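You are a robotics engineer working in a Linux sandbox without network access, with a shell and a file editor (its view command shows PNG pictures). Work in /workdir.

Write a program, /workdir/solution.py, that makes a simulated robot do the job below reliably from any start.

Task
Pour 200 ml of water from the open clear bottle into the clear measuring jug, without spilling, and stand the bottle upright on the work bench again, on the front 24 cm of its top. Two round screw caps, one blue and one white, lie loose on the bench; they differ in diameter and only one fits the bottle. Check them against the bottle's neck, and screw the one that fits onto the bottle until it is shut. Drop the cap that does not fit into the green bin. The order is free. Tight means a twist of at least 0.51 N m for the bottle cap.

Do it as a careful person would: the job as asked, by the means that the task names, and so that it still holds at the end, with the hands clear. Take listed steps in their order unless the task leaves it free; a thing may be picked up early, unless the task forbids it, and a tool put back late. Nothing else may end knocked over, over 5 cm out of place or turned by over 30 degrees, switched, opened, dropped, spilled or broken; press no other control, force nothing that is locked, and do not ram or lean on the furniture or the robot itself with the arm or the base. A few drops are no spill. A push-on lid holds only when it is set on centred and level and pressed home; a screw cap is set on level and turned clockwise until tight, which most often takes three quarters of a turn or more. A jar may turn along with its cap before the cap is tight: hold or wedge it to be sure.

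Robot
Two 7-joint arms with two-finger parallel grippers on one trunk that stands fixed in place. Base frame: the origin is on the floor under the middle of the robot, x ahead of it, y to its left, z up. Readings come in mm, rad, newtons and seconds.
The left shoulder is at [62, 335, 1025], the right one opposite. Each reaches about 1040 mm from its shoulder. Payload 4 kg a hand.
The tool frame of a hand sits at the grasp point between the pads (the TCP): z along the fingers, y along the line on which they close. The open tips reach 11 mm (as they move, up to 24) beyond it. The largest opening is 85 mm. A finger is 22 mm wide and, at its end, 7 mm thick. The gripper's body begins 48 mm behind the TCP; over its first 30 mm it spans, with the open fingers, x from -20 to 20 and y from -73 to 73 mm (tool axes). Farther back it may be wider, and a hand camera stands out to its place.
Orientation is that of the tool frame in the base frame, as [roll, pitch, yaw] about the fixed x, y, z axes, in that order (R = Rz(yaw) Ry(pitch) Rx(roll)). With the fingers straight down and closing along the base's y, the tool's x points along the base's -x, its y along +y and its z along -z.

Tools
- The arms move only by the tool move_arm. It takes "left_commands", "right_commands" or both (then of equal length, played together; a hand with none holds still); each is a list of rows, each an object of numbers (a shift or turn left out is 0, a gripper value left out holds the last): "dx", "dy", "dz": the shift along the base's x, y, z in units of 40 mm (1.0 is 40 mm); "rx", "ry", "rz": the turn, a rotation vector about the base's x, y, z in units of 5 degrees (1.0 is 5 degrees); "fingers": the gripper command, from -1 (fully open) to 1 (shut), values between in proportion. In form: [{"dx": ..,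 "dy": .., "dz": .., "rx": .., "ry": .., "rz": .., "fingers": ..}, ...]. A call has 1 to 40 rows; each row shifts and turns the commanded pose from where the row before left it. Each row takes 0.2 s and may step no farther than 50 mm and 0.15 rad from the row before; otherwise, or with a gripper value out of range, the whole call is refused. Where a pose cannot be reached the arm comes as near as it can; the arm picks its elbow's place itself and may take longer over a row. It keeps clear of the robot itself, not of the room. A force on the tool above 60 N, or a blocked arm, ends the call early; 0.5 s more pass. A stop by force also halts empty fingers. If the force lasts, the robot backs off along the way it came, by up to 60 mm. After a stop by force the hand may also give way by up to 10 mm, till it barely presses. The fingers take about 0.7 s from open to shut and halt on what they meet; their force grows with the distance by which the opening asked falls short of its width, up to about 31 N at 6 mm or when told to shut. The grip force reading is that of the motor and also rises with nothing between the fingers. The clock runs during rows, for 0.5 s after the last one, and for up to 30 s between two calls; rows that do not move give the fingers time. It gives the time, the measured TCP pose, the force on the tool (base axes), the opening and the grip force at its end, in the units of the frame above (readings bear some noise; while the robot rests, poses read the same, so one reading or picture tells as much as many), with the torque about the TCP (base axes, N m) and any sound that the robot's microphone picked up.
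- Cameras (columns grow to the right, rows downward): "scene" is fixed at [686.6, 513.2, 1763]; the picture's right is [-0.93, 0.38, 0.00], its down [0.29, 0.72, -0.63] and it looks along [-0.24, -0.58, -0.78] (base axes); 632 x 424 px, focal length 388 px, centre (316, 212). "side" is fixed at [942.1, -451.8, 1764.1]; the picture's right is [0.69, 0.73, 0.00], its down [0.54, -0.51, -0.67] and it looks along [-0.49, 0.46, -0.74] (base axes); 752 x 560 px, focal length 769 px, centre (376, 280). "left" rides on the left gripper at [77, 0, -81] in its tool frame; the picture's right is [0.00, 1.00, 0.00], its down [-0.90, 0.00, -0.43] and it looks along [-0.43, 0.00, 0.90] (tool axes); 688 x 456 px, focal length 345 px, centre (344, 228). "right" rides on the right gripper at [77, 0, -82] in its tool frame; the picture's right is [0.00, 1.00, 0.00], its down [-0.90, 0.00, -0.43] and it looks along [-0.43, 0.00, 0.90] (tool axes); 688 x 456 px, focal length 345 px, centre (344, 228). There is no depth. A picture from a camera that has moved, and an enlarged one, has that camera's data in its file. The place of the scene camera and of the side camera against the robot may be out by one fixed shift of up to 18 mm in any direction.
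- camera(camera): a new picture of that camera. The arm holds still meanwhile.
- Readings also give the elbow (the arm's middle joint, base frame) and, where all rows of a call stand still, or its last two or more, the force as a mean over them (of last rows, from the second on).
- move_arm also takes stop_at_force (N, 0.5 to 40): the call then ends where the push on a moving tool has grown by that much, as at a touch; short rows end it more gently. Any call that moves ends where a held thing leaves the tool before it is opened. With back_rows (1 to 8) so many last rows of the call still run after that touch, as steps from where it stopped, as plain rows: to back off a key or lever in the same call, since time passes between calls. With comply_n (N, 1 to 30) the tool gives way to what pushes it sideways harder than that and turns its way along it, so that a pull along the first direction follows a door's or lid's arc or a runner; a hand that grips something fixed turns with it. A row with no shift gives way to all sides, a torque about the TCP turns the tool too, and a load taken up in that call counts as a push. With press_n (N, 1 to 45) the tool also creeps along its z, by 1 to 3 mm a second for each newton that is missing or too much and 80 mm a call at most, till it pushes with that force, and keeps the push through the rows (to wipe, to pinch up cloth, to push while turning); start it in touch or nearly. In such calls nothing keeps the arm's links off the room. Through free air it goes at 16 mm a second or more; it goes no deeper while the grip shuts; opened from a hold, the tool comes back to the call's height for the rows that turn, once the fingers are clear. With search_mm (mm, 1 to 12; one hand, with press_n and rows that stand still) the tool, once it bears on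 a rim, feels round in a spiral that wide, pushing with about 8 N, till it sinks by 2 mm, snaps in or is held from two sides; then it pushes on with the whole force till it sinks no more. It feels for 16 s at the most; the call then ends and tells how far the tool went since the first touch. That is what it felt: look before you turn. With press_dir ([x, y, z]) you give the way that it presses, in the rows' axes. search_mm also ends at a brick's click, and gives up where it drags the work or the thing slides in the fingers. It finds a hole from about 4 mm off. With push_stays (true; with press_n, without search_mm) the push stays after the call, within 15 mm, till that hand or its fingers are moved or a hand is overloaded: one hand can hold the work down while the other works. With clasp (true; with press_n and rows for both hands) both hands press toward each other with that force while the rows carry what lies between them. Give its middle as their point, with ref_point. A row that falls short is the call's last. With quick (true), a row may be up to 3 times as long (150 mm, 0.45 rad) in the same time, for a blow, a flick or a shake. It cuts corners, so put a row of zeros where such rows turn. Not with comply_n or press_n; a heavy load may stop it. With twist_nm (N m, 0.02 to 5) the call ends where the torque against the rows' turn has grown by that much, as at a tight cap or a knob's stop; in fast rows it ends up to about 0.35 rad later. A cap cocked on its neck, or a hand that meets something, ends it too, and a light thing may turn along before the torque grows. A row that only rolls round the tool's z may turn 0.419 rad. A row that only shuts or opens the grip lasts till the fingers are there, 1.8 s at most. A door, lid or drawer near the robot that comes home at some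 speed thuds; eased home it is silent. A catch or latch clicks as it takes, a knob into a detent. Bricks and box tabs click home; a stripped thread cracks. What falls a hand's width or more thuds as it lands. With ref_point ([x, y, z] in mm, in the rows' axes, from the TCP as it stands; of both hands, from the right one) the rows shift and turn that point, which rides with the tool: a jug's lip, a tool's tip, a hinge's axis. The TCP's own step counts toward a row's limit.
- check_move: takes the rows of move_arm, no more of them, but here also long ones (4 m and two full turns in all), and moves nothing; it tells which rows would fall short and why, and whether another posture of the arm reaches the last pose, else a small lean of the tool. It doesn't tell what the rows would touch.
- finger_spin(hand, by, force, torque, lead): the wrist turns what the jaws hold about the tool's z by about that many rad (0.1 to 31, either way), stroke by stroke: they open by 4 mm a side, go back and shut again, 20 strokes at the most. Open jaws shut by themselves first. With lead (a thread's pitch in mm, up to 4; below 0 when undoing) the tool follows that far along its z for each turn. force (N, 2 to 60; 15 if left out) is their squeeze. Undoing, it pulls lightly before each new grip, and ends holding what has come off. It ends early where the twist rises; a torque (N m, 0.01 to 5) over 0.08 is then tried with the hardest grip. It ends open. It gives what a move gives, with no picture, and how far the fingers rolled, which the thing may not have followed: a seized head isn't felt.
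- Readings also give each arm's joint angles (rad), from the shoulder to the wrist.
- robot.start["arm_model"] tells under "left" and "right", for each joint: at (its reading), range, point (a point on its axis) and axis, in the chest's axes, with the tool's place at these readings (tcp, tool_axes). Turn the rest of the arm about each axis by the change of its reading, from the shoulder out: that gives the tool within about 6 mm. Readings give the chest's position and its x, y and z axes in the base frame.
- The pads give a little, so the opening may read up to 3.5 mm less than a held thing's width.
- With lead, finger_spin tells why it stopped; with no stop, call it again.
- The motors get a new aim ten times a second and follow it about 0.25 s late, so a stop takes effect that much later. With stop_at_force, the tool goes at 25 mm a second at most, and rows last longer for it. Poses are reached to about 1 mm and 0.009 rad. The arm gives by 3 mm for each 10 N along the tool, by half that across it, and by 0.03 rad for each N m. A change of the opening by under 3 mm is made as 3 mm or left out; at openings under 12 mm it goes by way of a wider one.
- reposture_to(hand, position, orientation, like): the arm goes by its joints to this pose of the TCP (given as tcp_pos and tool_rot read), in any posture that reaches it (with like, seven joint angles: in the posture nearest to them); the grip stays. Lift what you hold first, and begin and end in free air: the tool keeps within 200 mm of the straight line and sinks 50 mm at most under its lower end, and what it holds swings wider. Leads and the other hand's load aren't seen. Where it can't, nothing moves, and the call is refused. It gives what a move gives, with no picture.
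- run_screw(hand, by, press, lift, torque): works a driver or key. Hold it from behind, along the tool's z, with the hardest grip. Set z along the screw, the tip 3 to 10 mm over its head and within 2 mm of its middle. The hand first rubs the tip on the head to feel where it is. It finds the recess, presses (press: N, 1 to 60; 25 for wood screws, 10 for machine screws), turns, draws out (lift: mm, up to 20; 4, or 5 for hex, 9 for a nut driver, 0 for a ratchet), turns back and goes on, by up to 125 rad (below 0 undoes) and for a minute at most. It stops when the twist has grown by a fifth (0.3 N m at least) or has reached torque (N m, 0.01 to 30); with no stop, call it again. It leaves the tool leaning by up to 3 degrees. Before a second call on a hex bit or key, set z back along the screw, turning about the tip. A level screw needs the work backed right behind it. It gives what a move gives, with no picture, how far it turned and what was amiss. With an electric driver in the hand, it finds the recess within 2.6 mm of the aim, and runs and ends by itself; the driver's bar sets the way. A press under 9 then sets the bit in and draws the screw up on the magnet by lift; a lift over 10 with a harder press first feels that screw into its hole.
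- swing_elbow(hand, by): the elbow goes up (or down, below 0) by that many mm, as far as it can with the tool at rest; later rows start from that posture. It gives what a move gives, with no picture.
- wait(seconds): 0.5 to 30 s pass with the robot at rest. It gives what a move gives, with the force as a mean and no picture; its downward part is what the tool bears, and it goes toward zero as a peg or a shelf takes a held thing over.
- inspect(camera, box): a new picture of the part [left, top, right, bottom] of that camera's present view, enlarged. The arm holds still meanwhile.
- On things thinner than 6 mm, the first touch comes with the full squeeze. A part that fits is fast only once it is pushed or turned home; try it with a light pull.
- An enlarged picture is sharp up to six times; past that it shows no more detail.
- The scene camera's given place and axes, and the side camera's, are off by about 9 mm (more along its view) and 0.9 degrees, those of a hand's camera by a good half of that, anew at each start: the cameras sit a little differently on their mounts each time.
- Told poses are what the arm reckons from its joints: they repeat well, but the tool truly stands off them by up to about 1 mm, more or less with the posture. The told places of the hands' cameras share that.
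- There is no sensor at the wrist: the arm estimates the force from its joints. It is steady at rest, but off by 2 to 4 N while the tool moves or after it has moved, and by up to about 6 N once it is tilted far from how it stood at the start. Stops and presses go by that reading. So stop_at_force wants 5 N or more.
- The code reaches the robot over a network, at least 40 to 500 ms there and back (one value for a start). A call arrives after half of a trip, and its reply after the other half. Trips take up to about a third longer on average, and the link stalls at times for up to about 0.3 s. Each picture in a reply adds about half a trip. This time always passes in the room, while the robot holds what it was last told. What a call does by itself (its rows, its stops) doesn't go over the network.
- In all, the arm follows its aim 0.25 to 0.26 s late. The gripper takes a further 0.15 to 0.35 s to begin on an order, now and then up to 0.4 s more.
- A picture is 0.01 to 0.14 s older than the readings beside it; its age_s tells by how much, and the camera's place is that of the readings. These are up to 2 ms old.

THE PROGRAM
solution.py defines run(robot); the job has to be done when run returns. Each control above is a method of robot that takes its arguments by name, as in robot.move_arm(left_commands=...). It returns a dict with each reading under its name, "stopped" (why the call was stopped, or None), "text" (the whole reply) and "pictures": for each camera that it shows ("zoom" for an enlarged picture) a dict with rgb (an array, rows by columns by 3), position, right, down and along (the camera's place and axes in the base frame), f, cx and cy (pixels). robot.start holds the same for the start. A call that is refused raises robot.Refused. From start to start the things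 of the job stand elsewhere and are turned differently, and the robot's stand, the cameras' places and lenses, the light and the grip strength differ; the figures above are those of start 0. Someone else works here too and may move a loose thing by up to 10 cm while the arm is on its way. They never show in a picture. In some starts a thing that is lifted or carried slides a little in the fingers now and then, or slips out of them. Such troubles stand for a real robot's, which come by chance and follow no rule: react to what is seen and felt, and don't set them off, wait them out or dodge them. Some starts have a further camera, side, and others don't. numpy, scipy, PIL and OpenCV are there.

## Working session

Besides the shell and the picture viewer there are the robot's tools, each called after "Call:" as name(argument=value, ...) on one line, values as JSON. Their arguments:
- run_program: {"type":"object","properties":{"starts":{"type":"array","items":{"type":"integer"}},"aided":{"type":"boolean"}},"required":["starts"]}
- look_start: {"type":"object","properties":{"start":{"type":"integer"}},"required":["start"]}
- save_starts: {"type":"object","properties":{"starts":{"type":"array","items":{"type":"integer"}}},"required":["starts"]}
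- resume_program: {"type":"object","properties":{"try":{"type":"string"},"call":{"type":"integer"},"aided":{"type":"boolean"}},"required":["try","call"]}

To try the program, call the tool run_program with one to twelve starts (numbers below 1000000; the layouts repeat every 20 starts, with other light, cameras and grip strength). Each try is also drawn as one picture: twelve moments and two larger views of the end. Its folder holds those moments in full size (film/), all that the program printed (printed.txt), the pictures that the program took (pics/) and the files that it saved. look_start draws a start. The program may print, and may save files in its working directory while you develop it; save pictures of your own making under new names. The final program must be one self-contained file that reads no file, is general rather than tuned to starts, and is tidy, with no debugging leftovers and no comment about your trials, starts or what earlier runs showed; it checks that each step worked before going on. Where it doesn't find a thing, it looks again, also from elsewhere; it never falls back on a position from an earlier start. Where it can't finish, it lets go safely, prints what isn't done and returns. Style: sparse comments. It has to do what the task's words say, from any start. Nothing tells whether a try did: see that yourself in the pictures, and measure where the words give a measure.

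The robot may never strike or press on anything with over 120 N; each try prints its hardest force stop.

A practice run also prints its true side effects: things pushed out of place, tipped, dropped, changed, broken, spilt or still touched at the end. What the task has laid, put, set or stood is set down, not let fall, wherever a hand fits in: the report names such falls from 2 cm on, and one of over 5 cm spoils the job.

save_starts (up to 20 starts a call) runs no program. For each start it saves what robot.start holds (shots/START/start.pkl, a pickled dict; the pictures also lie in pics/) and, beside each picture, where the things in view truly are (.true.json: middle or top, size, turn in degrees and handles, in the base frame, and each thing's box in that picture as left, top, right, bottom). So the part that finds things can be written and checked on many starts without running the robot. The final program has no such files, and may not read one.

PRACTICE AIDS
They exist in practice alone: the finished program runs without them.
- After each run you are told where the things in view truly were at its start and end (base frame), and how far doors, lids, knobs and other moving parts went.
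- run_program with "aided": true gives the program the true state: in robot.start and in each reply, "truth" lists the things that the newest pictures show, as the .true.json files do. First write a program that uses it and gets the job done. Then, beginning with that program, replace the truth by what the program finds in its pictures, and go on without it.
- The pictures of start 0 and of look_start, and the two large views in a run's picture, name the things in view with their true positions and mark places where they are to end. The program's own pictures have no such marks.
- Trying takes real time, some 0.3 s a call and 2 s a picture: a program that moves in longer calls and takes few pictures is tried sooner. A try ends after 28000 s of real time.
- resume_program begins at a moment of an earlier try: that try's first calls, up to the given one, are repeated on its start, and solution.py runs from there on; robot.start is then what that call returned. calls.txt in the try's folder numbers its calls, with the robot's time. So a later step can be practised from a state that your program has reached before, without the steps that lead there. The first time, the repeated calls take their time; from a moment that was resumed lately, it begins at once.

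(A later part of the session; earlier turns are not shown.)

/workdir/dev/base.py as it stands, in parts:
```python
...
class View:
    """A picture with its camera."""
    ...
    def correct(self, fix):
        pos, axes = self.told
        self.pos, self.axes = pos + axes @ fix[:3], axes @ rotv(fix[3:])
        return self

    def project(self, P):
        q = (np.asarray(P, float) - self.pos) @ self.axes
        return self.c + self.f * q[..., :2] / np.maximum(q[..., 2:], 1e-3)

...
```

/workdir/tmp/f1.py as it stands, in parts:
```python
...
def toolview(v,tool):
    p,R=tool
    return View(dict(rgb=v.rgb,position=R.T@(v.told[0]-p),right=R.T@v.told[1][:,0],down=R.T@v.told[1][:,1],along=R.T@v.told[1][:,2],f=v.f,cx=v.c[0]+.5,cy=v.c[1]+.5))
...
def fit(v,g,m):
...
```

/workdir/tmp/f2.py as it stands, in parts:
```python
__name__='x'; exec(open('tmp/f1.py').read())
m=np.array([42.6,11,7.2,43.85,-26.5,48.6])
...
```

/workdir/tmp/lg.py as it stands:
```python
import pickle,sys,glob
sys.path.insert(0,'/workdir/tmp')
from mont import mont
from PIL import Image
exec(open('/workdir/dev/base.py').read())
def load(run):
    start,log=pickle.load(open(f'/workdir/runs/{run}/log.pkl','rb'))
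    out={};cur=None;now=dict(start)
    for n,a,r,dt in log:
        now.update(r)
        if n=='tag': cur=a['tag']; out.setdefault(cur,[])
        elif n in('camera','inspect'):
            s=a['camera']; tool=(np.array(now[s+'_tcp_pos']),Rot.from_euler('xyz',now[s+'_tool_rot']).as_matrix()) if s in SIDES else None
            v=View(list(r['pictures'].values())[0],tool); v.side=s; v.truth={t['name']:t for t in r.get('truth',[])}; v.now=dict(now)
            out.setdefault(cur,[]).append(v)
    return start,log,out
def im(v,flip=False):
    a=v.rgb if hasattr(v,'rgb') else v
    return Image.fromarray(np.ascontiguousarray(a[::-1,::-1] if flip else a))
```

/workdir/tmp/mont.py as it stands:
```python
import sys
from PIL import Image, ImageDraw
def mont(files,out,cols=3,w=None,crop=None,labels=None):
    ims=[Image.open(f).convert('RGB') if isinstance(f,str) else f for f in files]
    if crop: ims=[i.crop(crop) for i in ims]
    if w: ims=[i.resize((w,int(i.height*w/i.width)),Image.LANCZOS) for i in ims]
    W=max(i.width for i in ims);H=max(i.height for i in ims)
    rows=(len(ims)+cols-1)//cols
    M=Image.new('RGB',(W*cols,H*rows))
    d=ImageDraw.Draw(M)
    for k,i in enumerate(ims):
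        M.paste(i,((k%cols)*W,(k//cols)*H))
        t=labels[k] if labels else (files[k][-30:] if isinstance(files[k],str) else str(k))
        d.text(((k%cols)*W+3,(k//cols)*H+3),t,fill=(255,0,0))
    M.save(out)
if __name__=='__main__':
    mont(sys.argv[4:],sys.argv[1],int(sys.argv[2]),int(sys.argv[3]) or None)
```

Call:
run_program(starts=[0,12], aided=true)

```text
start 0: the program ran to its end; ended at 181 s after 110 calls; force stops 0; side effects: none; picture: runs/006_start0/film.png
truly, at the start (base frame, mm): water bottle middle [589.0, -1.0, 979.0], turned 41.0 degrees; measuring jug middle [587.0, -279.0, 952.0], turned -86.0 degrees; bench front edge top [500.0, -100.0, 880.0], turned 180.0 degrees; canister cap middle [480.0, -80.0, 888.0], turned 180.0 degrees; passed bin middle [657.0, 162.0, 910.0], turned 44.0 degrees; bottle cap middle [480.0, 120.0, 888.0], turned 180.0 degrees
truly, at the end (base frame, mm): water bottle middle [510.0, -9.0, 979.0], turned 42.0 degrees; measuring jug middle [587.0, -279.0, 952.0], turned -86.0 degrees; bench front edge top [500.0, -100.0, 880.0], turned 180.0 degrees; canister cap middle [657.0, 165.0, 892.0], turned 134.0 degrees; passed bin middle [657.0, 162.0, 910.0], turned 44.0 degrees; bottle cap middle [510.0, -9.0, 1074.0], turned 48.0 degrees; green start button middle [695.0, -210.0, 961.0], slid to -0.0 (shut 0.0, open 4.0); yellow read button middle [795.0, 72.0, 914.0], slid to -0.0 (shut 0.0, open 4.0); tester power switch middle [697.0, -390.0, 966.0], turned to 0.0 degrees (shut 0.0, open 90.0); rework bin middle [730.0, 335.0, 910.0], turned 180.0 degrees
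truly, parts that move: green start button slides from 0 (shut) to 4 (open) mm: -0 at the start, -0 to -0 on the way, -0 at the end; tester power switch turns from 0 (shut) to 90 (open) degrees: 0 at the start, 0 to 0 on the way, 0 at the end; yellow read button slides from 0 (shut) to 4 (open) mm: -0 at the start, -0 to -0 on the way, -0 at the end; tester lid turns from 0 (shut) to 100 (open) degrees: 100 at the start, 100 to 100 on the way, 100 at the end; test probes slides from 0 (shut) to 3 (open) mm: -0 at the start, -0 to -0 on the way, -0 at the end
3.06] elbow [225.0, 40.0, 1282.0]
time_s: 152.4
left_tcp_pos: [508.9, -9.2, 1096.3]
left_tool_rot: [3.126, -0.014, 0.206]
left_ft_force: [0.4, 0.1, 0.0]
left_mean force: [0.43, 0.09, 0.0]
left_ft_torque: [0.11, 0.05, 0.09]
left_grip_width: 61.6
left_finger_force: 0.0
left_joint angles: [0.869, 0.639, 0.543, 0.845, -0.319, 1.7, -0.674]
left_elbow: [228.9, 140.1, 1360.0]
right_tcp_pos: [509.1, -9.1, 964.1]
right_tool_rot: [3.136, -1.309, 0.614]
right_ft_force: [0.5, 1.1, 1.4]
right_mean force: [0.14, 0.93, 1.37]
right_ft_torque: [-0.34, 0.7, 0.08]
right_grip_width: 70.8
right_finger_force: 30.8
right_joint angles: [0.161, 0.782, -0.646, 2.48, -0.15, -1.36, 0.449]
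right_elbow: [351.1, -289.0, 1325.8]
chest position: [-0.1, -0.0, 1024.7]
chest axes: [[1.0, 0.0, 0.0], [0.0, 1.0, 0.0], [0.0, 0.0, 1.0]]
fingers rolled: 9.006
strokes: 4
{'name': 'bottle cap', 'centre': [510.0, -9.0, 1074.0], 'size': [42.0, 42.0, 16.0], 'yaw': 106.0, 'tilt': 0, 'foot_top_z': [1066.0, 1082.0]} {'name': 'water bottle', 'centre': [510.0, -9.0, 979.0], 'size': [72.0, 72.0, 198.0], 'yaw': 42.0, 'tilt': 0, 'foot_top_z': [880.0, 1078.0]}
STOPPED finger_spin the twist at the wrist rose to the torque asked for
time_s: 171.1
left_tcp_pos: [508.0, -9.4, 1095.2]
left_tool_rot: [3.112, -0.011, 0.22]
left_ft_force: [0.2, 0.5, 0.7]
left_mean force: [0.21, 0.54, 0.67]
left_ft_torque: [0.01, 0.08, 0.13]
left_grip_width: 61.6
left_finger_force: 0.1
left_joint angles: [0.846, 0.625, 0.485, 0.864, -0.295, 1.679, -0.7]
left_elbow: [229.2, 148.0, 1364.1]
right_tcp_pos: [509.4, -9.4, 964.1]
right_tool_rot: [3.135, -1.309, 0.616]
right_ft_force: [1.2, -2.1, 0.7]
right_mean force: [1.22, -2.01, 0.8]
right_ft_torque: [-0.21, 0.66, 0.28]
right_grip_width: 70.8
right_finger_force: 30.4
right_joint angles: [0.161, 0.78, -0.644, 2.48, -0.15, -1.36, 0.449]
right_elbow: [350.9, -290.1, 1325.9]
chest position: [-0.1, -0.0, 1024.7]
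chest axes: [[1.0, 0.0, 0.0], [0.0, 1.0, 0.0], [0.0, 0.0, 1.0]]
fingers rolled: 0.733
strokes: 2
stopped: the twist at the wrist rose to the torque asked for
{'name': 'bottle cap', 'centre': [510.0, -9.0, 1074.0], 'size': [42.0, 42.0, 16.0], 'yaw': 48.0, 'tilt': 0, 'foot_top_z': [1066.0, 1082.0]} {'name': 'water bottle', 'centre': [510.0, -9.0, 979.0], 'size': [72.0, 72.0, 198.0], 'yaw': 42.0, 'tilt': 0, 'foot_top_z': [880.0, 1078.0]}
OFF right [-87.96 -63.02  29.85] [ 0. -0. -0.]
real {'camera': 43.3, 'wait': 57.1, 'reposture_to': 7.9, 'move_arm': 124.2, 'tag': 0, 'finger_spin': 106.6}

start 12: the program ran to its end; ended at 173 s after 110 calls; force stops 0; side effects: none; picture: runs/006_start12/film.png
truly, at the start (base frame, mm): water bottle middle [597.0, 1.0, 979.0], turned 28.0 degrees; measuring jug middle [562.0, -228.0, 952.0], turned 133.0 degrees; bench front edge top [500.0, -50.0, 880.0], turned 180.0 degrees; canister cap middle [480.0, -30.0, 888.0], turned 180.0 degrees; passed bin middle [646.0, 215.0, 910.0], turned -101.0 degrees; bottle cap middle [480.0, 170.0, 888.0], turned 180.0 degrees; green start button middle [695.0, -160.0, 961.0], slid to -0.0 (shut 0.0, open 4.0)
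truly, at the end (base frame, mm): water bottle middle [510.0, 40.0, 979.0], turned 23.0 degrees; measuring jug middle [562.0, -228.0, 952.0], turned 133.0 degrees; bench front edge top [500.0, -50.0, 880.0], turned 180.0 degrees; canister cap middle [645.0, 216.0, 892.0], turned 169.0 degrees; passed bin middle [646.0, 215.0, 910.0], turned -101.0 degrees; bottle cap middle [510.0, 40.0, 1073.0], turned -22.0 degrees; green start button middle [695.0, -160.0, 961.0], slid to -0.0 (shut 0.0, open 4.0); yellow read button middle [795.0, 122.0, 914.0], slid to -0.0 (shut 0.0, open 4.0); tester power switch middle [697.0, -340.0, 966.0], turned to 0.0 degrees (shut 0.0, open 90.0)
truly, parts that move: green start button slides from 0 (shut) to 4 (open) mm: -0 at the start, -0 to -0 on the way, -0 at the end; tester power switch turns from 0 (shut) to 90 (open) degrees: 0 at the start, 0 to 0 on the way, 0 at the end; yellow read button slides from 0 (shut) to 4 (open) mm: -0 at the start, -0 to -0 on the way, -0 at the end; tester lid turns from 0 (shut) to 100 (open) degrees: 100 at the start, 100 to 100 on the way, 100 at the end; test probes slides from 0 (shut) to 3 (open) mm: -0 at the start, -0 to -0 on the way, -0 at the end
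7]
left_tool_rot: [3.14, -0.003, -0.95]
left_ft_force: [-0.5, -2.0, 1.9]
left_mean force: [-0.42, -1.91, 1.98]
left_ft_torque: [0.39, 0.02, 0.09]
left_grip_width: 60.5
left_finger_force: 0.1
left_joint angles: [0.827, 0.576, 0.552, 0.977, -0.293, 1.653, 0.572]
left_elbow: [221.9, 162.9, 1376.1]
right_tcp_pos: [509.4, 39.5, 965.3]
right_tool_rot: [3.138, -1.316, 0.614]
right_ft_force: [0.4, -3.9, 1.2]
right_mean force: [0.45, -3.71, 1.14]
right_ft_torque: [0.04, -0.1, 0.3]
right_grip_width: 70.9
right_finger_force: 39.3
right_joint angles: [0.129, 0.93, -0.923, 2.377, -0.309, -1.412, 0.709]
right_elbow: [393.1, -294.0, 1280.0]
chest position: [0.0, 0.0, 1024.8]
chest axes: [[1.0, 0.0, 0.0], [0.0, 1.0, 0.0], [0.0, 0.0, 1.0]]
fingers rolled: 4.747
strokes: 3
stopped: the twist at the wrist rose to the torque asked for
{'name': 'bottle cap', 'centre': [511.0, 41.0, 1074.0], 'size': [42.0, 42.0, 16.0], 'yaw': -16.0, 'tilt': 0, 'foot_top_z': [1066.0, 1082.0]} {'name': 'water bottle', 'centre': [511.0, 41.0, 979.0], 'size': [72.0, 72.0, 198.0], 'yaw': 28.0, 'tilt': 0, 'foot_top_z': [880.0, 1078.0]}
STOPPED finger_spin the twist at the wrist rose to the torque asked for
time_s: 160.7
left_tcp_pos: [510.7, 41.0, 1091.0]
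left_tool_rot: [3.138, -0.002, -1.014]
left_ft_force: [1.3, -3.4, 1.9]
left_mean force: [0.87, -2.87, 1.79]
left_ft_torque: [0.5, 0.17, 0.15]
left_grip_width: 61.6
left_finger_force: 0.1
left_joint angles: [0.812, 0.576, 0.518, 0.972, -0.278, 1.655, 0.627]
left_elbow: [223.9, 166.1, 1375.9]
right_tcp_pos: [509.2, 39.8, 965.3]
right_tool_rot: [-3.14, -1.314, 0.609]
right_ft_force: [-1.2, -2.7, 0.8]
right_mean force: [-0.46, -3.25, 0.99]
right_ft_torque: [0.01, -0.07, 0.18]
right_grip_width: 69.5
right_finger_force: 34.6
right_joint angles: [0.129, 0.93, -0.925, 2.377, -0.309, -1.41, 0.709]
right_elbow: [393.0, -294.9, 1280.0]
chest position: [0.0, 0.0, 1024.8]
chest axes: [[1.0, 0.0, 0.0], [0.0, 1.0, 0.0], [0.0, 0.0, 1.0]]
fingers rolled: 0.017
strokes: 2
stopped: the twist at the wrist rose to the torque asked for
{'name': 'bottle cap', 'centre': [510.0, 40.0, 1074.0], 'size': [42.0, 42.0, 16.0], 'yaw': -22.0, 'tilt': 0, 'foot_top_z': [1065.0, 1082.0]} {'name': 'water bottle', 'centre': [510.0, 40.0, 979.0], 'size': [72.0, 72.0, 198.0], 'yaw': 23.0, 'tilt': 0, 'foot_top_z': [880.0, 1078.0]}
OFF right [-59.56 -41.92  18.95] [-0.    0.01  0.  ]
real {'finger_spin': 71.7, 'move_arm': 131.5, 'tag': 0, 'camera': 46.4, 'wait': 60.2, 'reposture_to': 10.2}
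```

```bash
cd /workdir && for k in 0 12; do grep -E "^(repost|gripped|in bin|holds|touch|pressed|STOP|OFF|fingers rolled|strokes|\[|\{)" runs/006_start$k/printed.txt | cut -c1-330; echo; done; python -c "
exec(open('tmp/lg.py').read())
s,l,o=load('006_start0')
I=[];L=[]
for t,vs in o.items():
    if t in('survey','hand'): continue
    for v in vs: I.append(im(v));L.append(t+' '+v.side)
mont(I,'tmp/m1.png',5,400,labels=L)
mont([im(v,1) for v in o['hand']],'tmp/m2.png',2,980)
for n,a,r,dt in l:
    if n in('finger_spin',) or a.get('press_n'): print(n,r['time_s'],[k for k in r if not k.startswith(('left','right','chest'))],r['text'][-120:])
"
```

```text
gripped t 40.3 left [480.3, -78.4, 906.1] F [0.6, -0.6, 1.7] w 47.2 30.7 q [0.951, 0.782, 0.372, 1.176, -0.274, 1.232, -0.588] elbow [238.2, 91.0, 1322.0]
in bin t 51.5 left [657.2, 163.6, 922.4] F [-0.6, -0.5, -0.1] w 47.2 30.3 q [0.377, 0.85, 0.262, 0.962, -0.202, 1.356, 0.644] elbow [356.9, 219.0, 1301.1]
repost t 68.1 right [485.8, -73.5, 1199.1] F [2.4, 0.3, -0.2] w 85.2 0.1 q [0.01, -0.173, -0.353, 2.264, 0.768, -0.374, -0.719] elbow [-14.0, -336.9, 1439.1]
OFF right [  0.14   0.48 -73.05] [0.01 0.   0.  ]
holds t 75.8 right [588.9, -0.8, 964.0] F [2.7, -0.3, 1.8] w 70.8 30.9 q [0.065, 0.791, -0.614, 2.253, -0.037, -1.1, 0.45] elbow [357.0, -317.0, 1323.0]
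holds t 84.0 right [509.2, -9.2, 964.1] F [1.7, -0.6, 0.0] w 70.8 30.6 q [0.161, 0.782, -0.646, 2.48, -0.15, -1.36, 0.449] elbow [350.9, -290.0, 1325.9]
gripped t 96.8 left [480.5, 122.3, 906.2] F [-1.3, -0.2, 1.1] w 41.5 30.8 q [0.885, 0.572, 0.658, 1.663, -0.391, 1.04, -1.672] elbow [212.0, 155.2, 1376.1]
OFF left [  4.4 -20.7   0.6] [-0.    0.01  0.22]
{'name': 'water bottle', 'centre': [510.0, -9.0, 979.0], 'size': [72.0, 72.0, 198.0], 'yaw': 42.0, 'tilt': 0, 'foot_top_z': [880.0, 1078.0]} {'name': 'bottle cap', 'centre': [509.0, 11.0, 1106.0], 'size': [42.0, 42.0, 16.0], 'yaw': -103.0, 'tilt': 0, 'foot_top_z': [1098.0, 1115.0]}
OFF left [ 1.8 -7.9 -4.8] [0. 0. 0.]
STOPPED move_arm stopped in row 6 (left hand): the force on the tool changed by as much as was asked; the commanded pose now lies on the row's line, as far along as the tool got
OFF left [  1.3  -5.3 -19.3] [0. 0. 0.]
touch t 112.9 left [508.7, -3.7, 1104.3] F [0.0, -1.2, 0.4] w 41.5 30.6 q [1.087, 0.901, 1.592, 0.817, -1.056, 2.019, -3.063] elbow [226.1, 40.1, 1280.9]
[512.  -4. 880.] {'name': 'bottle cap', 'centre': [512.0, -4.0, 1086.0], 'size': [42.0, 42.0, 16.0], 'yaw': -103.0, 'tilt': 0, 'foot_top_z': [1078.0, 1094.0]}
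pressed t 115.4 left [508.7, -3.4, 1104.1] F [0.4, -1.8, 8.2] w 41.5 31.0 q [1.089, 0.899, 1.592, 0.826, -1.056, 2.014, -3.06] elbow [225.0, 40.0, 1282.0]
fingers rolled: 9.006
strokes: 4
{'name': 'bottle cap', 'centre': [510.0, -9.0, 1074.0], 'size': [42.0, 42.0, 16.0], 'yaw': 106.0, 'tilt': 0, 'foot_top_z': [1066.0, 1082.0]} {'name': 'water bottle', 'centre': [510.0, -9.0, 979.0], 'size': [72.0, 72.0, 198.0], 'yaw': 42.0, 'tilt': 0, 'foot_top_z': [880.0, 1078.0]}
STOPPED finger_spin the twist at the wrist rose to the torque asked for
fingers rolled: 0.733
strokes: 2
{'name': 'bottle cap', 'centre': [510.0, -9.0, 1074.0], 'size': [42.0, 42.0, 16.0], 'yaw': 48.0, 'tilt': 0, 'foot_top_z': [1066.0, 1082.0]} {'name': 'water bottle', 'centre': [510.0, -9.0, 979.0], 'size': [72.0, 72.0, 198.0], 'yaw': 42.0, 'tilt': 0, 'foot_top_z': [880.0, 1078.0]}
OFF right [-87.96 -63.02  29.85] [ 0. -0. -0.]

gripped t 42.7 left [479.9, -28.4, 906.2] F [-0.6, -2.2, 2.6] w 47.2 38.6 q [0.935, 0.709, 0.419, 1.333, -0.29, 1.159, -0.487] elbow [228.0, 112.1, 1342.7]
in bin t 55.0 left [645.6, 216.3, 922.2] F [-0.8, -2.5, 2.9] w 47.2 39.1 q [0.384, 0.798, 0.419, 1.101, -0.307, 1.302, 0.192] elbow [343.0, 222.0, 1317.0]
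repost t 72.3 right [493.7, -70.5, 1198.4] F [0.7, -2.6, 0.4] w 85.2 0.1 q [0.079, -0.145, -0.3, 2.248, 0.724, -0.363, -0.672] elbow [-1.9, -340.9, 1440.8]
OFF right [ -0.16  -1.02 -56.25] [ 0. -0.  0.]
holds t 81.1 right [596.4, 1.0, 965.4] F [-0.1, -2.9, 1.2] w 70.9 39.6 q [-0.115, 0.929, -0.897, 2.222, -0.115, -1.093, 0.726] elbow [390.9, -376.0, 1281.1]
holds t 90.1 right [509.4, 39.7, 965.4] F [0.3, -2.7, 3.0] w 70.9 39.4 q [0.127, 0.93, -0.927, 2.375, -0.309, -1.408, 0.709] elbow [393.2, -294.9, 1280.1]
gripped t 104.0 left [480.5, 171.5, 906.0] F [0.5, 0.0, 1.5] w 41.6 39.8 q [0.834, 0.541, 0.712, 1.737, -0.408, 1.012, -1.539] elbow [213.0, 171.1, 1383.0]
OFF left [ 1.9 -8.3  0.8] [0.01 0.01 0.07]
{'name': 'water bottle', 'centre': [511.0, 41.0, 979.0], 'size': [72.0, 72.0, 198.0], 'yaw': 29.0, 'tilt': 0, 'foot_top_z': [880.0, 1078.0]} {'name': 'bottle cap', 'centre': [510.0, 48.0, 1108.0], 'size': [42.0, 42.0, 16.0], 'yaw': -84.0, 'tilt': 1, 'foot_top_z': [1099.0, 1116.0]}
STOPPED move_arm stopped in row 6 (left hand): the force on the tool changed by as much as was asked; the commanded pose now lies on the row's line, as far along as the tool got
OFF left [  0.5  -1.  -17.8] [0. 0. 0.]
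touch t 121.5 left [510.5, 42.0, 1102.8] F [-1.2, -1.0, 1.9] w 40.8 39.6 q [1.101, 0.871, 1.627, 0.965, -0.993, 1.977, -3.061] elbow [218.2, 45.0, 1291.0]
[512.  42. 880.] {'name': 'bottle cap', 'centre': [512.0, 42.0, 1086.0], 'size': [42.0, 42.0, 16.0], 'yaw': -84.0, 'tilt': 0, 'foot_top_z': [1078.0, 1094.0]}
pressed t 124.5 left [510.7, 42.0, 1102.6] F [-2.2, -0.9, 8.6] w 40.8 39.6 q [1.098, 0.871, 1.623, 0.965, -0.995, 1.977, -3.061] elbow [219.0, 45.1, 1291.0]
STOPPED finger_spin the twist at the wrist rose to the torque asked for
fingers rolled: 4.747
strokes: 3
{'name': 'bottle cap', 'centre': [511.0, 41.0, 1074.0], 'size': [42.0, 42.0, 16.0], 'yaw': -16.0, 'tilt': 0, 'foot_top_z': [1066.0, 1082.0]} {'name': 'water bottle', 'centre': [511.0, 41.0, 979.0], 'size': [72.0, 72.0, 198.0], 'yaw': 28.0, 'tilt': 0, 'foot_top_z': [880.0, 1078.0]}
STOPPED finger_spin the twist at the wrist rose to the torque asked for
fingers rolled: 0.017
strokes: 2
{'name': 'bottle cap', 'centre': [510.0, 40.0, 1074.0], 'size': [42.0, 42.0, 16.0], 'yaw': -22.0, 'tilt': 0, 'foot_top_z': [1065.0, 1082.0]} {'name': 'water bottle', 'centre': [510.0, 40.0, 979.0], 'size': [72.0, 72.0, 198.0], 'yaw': 23.0, 'tilt': 0, 'foot_top_z': [880.0, 1078.0]}
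OFF right [-59.56 -41.92  18.95] [-0.    0.01  0.  ]

move_arm 115.4 ['stopped', 'text', 'time_s', 'truth', 'pictures'] [6.283, 0.0]
chest position: [-0.2, -0.0, 1024.7]
chest axes: [[1.0, 0.0, 0.0001], [0.0, 1.0, 0.0], [-0.0001, 0.0, 1.0]]
finger_spin 152.4 ['stopped', 'text', 'time_s', 'fingers rolled', 'strokes', 'truth', 'pictures'] n: [-0.1, -0.0, 1024.7]
chest axes: [[1.0, 0.0, 0.0], [0.0, 1.0, 0.0], [0.0, 0.0, 1.0]]
fingers rolled: 9.006
strokes: 4
finger_spin 171.1 ['stopped', 'text', 'time_s', 'fingers rolled', 'strokes', 'truth', 'pictures'] .0, 0.0], [0.0, 0.0, 1.0]]
fingers rolled: 0.733
strokes: 2
stopped: the twist at the wrist rose to the torque asked for
```

View /workdir/tmp/m1.png

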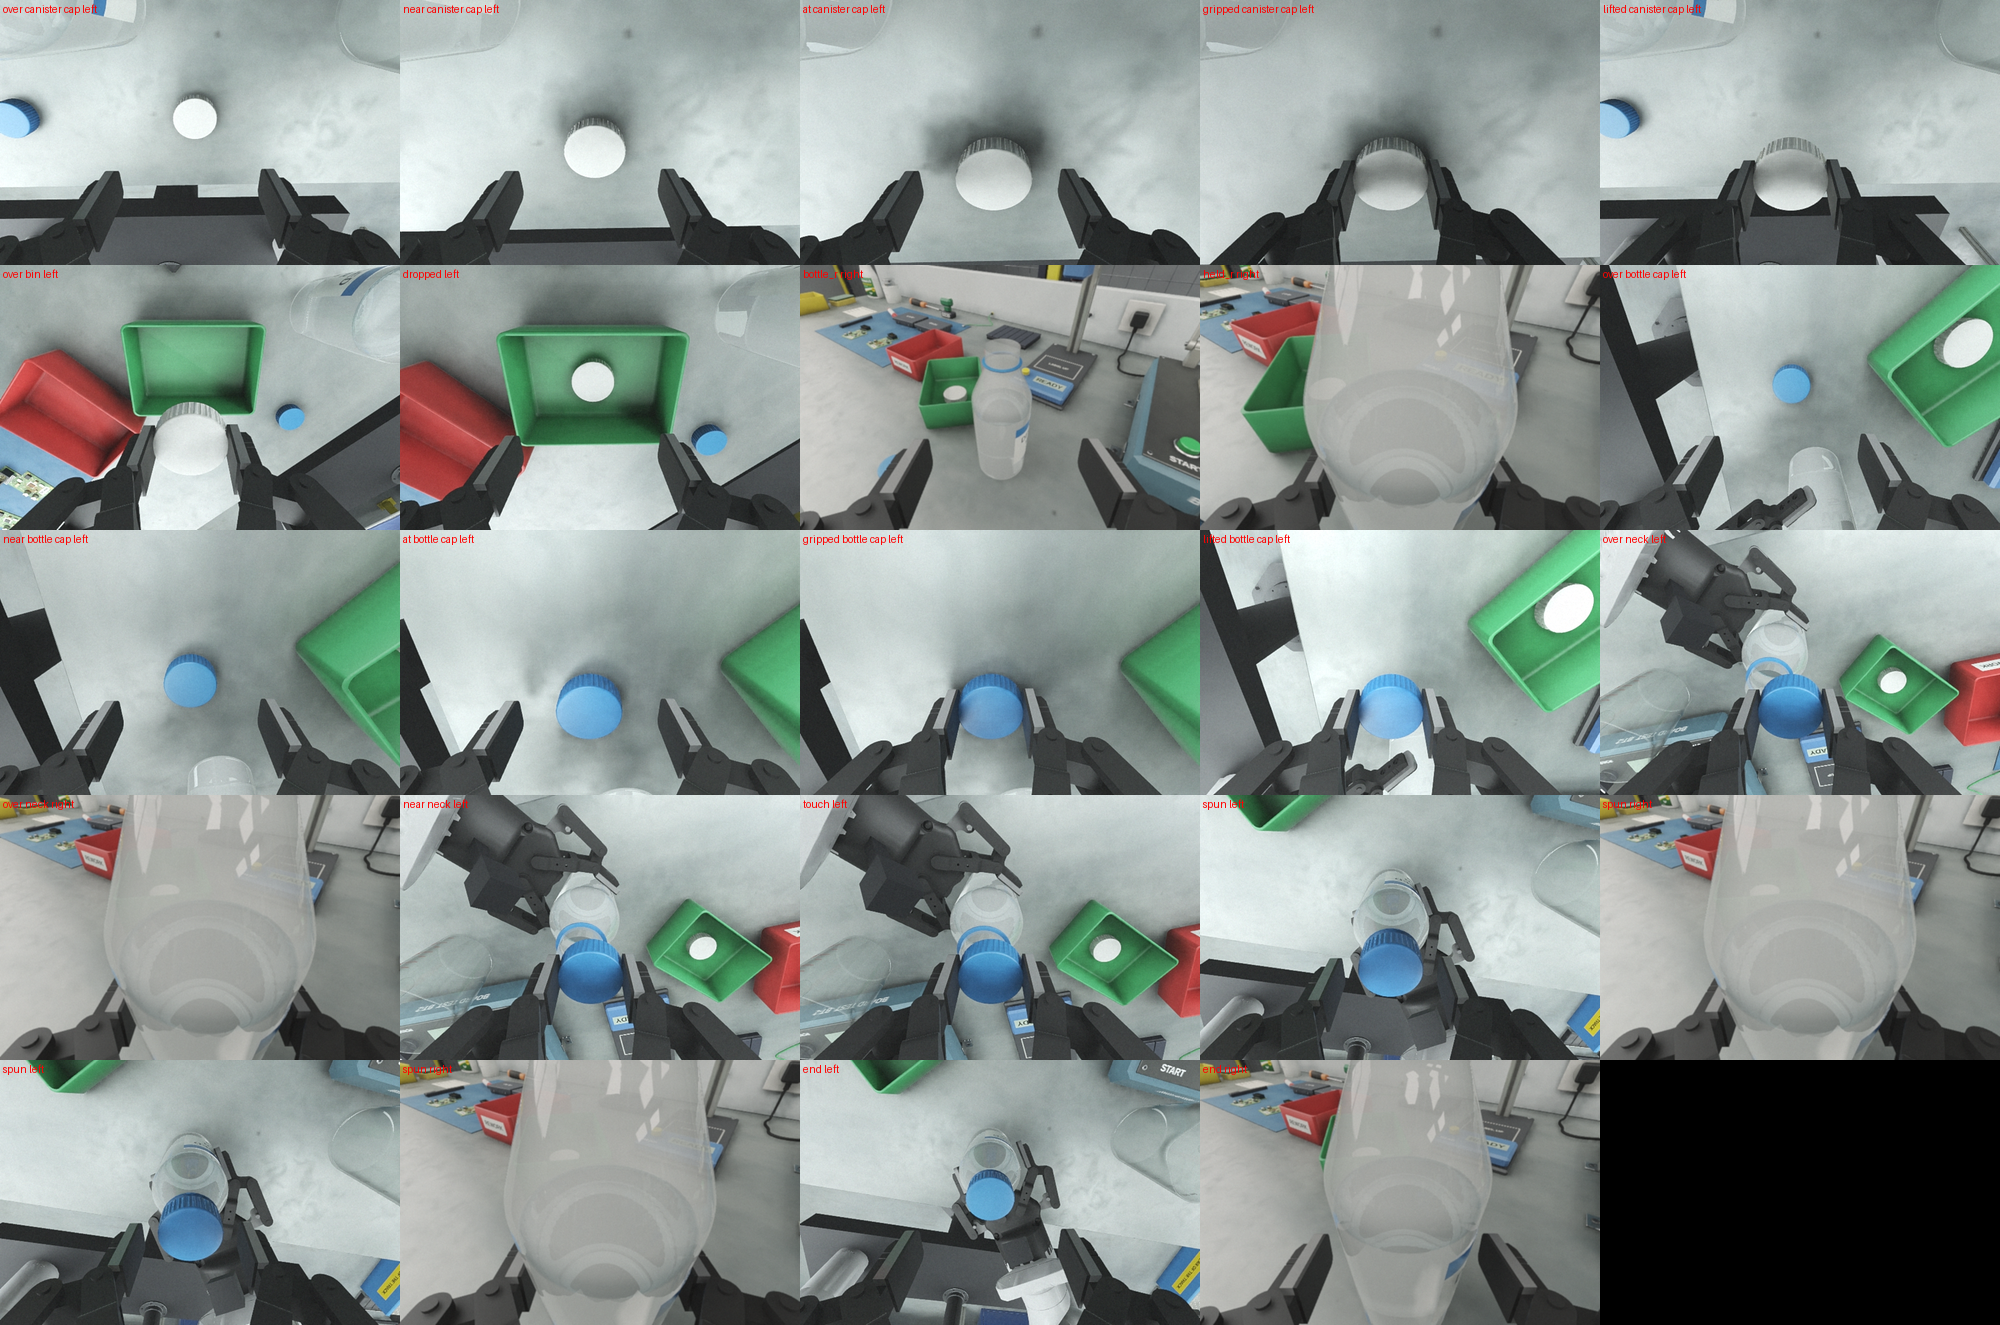

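View /workdir/runs/006_start0/film.png

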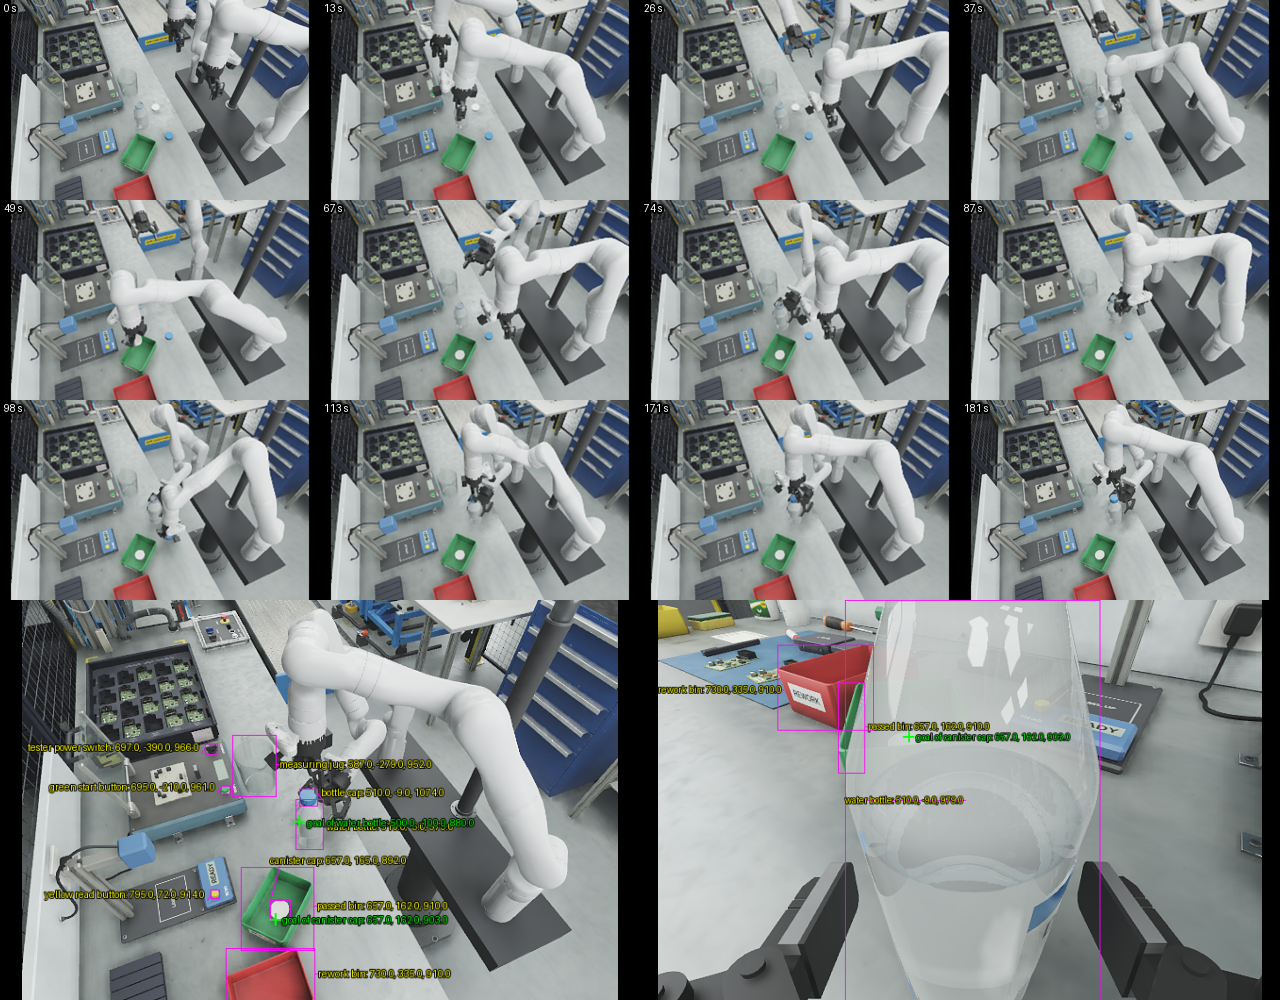

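```bash
cd /workdir && cat > tmp/h1.py <<'E'
__name__='x'; exec(open('tmp/f1.py').read())
s,l,o=load('006_start0')
m=np.array([42.6,11,7.2,43.85,-26.5,48.9]); sd='right'
tool=(np.array(s[sd+'_tcp_pos']),Rot.from_euler('xyz',s[sd+'_tool_rot']).as_matrix())
vs=[View(s['pictures'][sd])]+[v for v in o['survey'] if v.side==sd]
fix=fit(toolview(vs[0],tool),np.mean([x.rgb.mean(2) for x in vs],0),m)[0]
I=[]
for v,ax in zip(o['hand'],(1,0)):
    v.correct(fix); p=np.array(v.now['left_tcp_pos']); R=Rot.from_euler('xyz',v.now['left_tool_rot']).as_matrix()
    a,z=np.meshgrid(np.arange(-150,150,1/3),np.arange(-330,40,1/3)); P=np.zeros(a.shape+(3,)); P[...,ax]=a; P[...,2]=z
    uv=v.project(P@R.T+p).astype('float32'); w=cv2.remap(v.rgb,uv[...,0],uv[...,1],cv2.INTER_CUBIC); w=(255*(w/255)**.7).astype('uint8')
    for t in range(-150,151,25): cv2.line(w,((t+150)*3,0),((t+150)*3,2000),(255,0,0),1); cv2.putText(w,str(t),((t+150)*3,1100),0,.45,(255,255,0))
    for t in range(-325,41,25): cv2.line(w,(0,(t+330)*3),(900,(t+330)*3),(255,0,0),1); cv2.putText(w,str(t),(0,(t+330)*3),0,.45,(255,255,0))
    I.append(Image.fromarray(w)); print(R.T@(v.pos-p))
mont(I,'tmp/m1.png',2)
E
python tmp/h1.py
```

```text
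[-380.34    3.32 -120.81]
[   2.96  379.75 -121.52]
```

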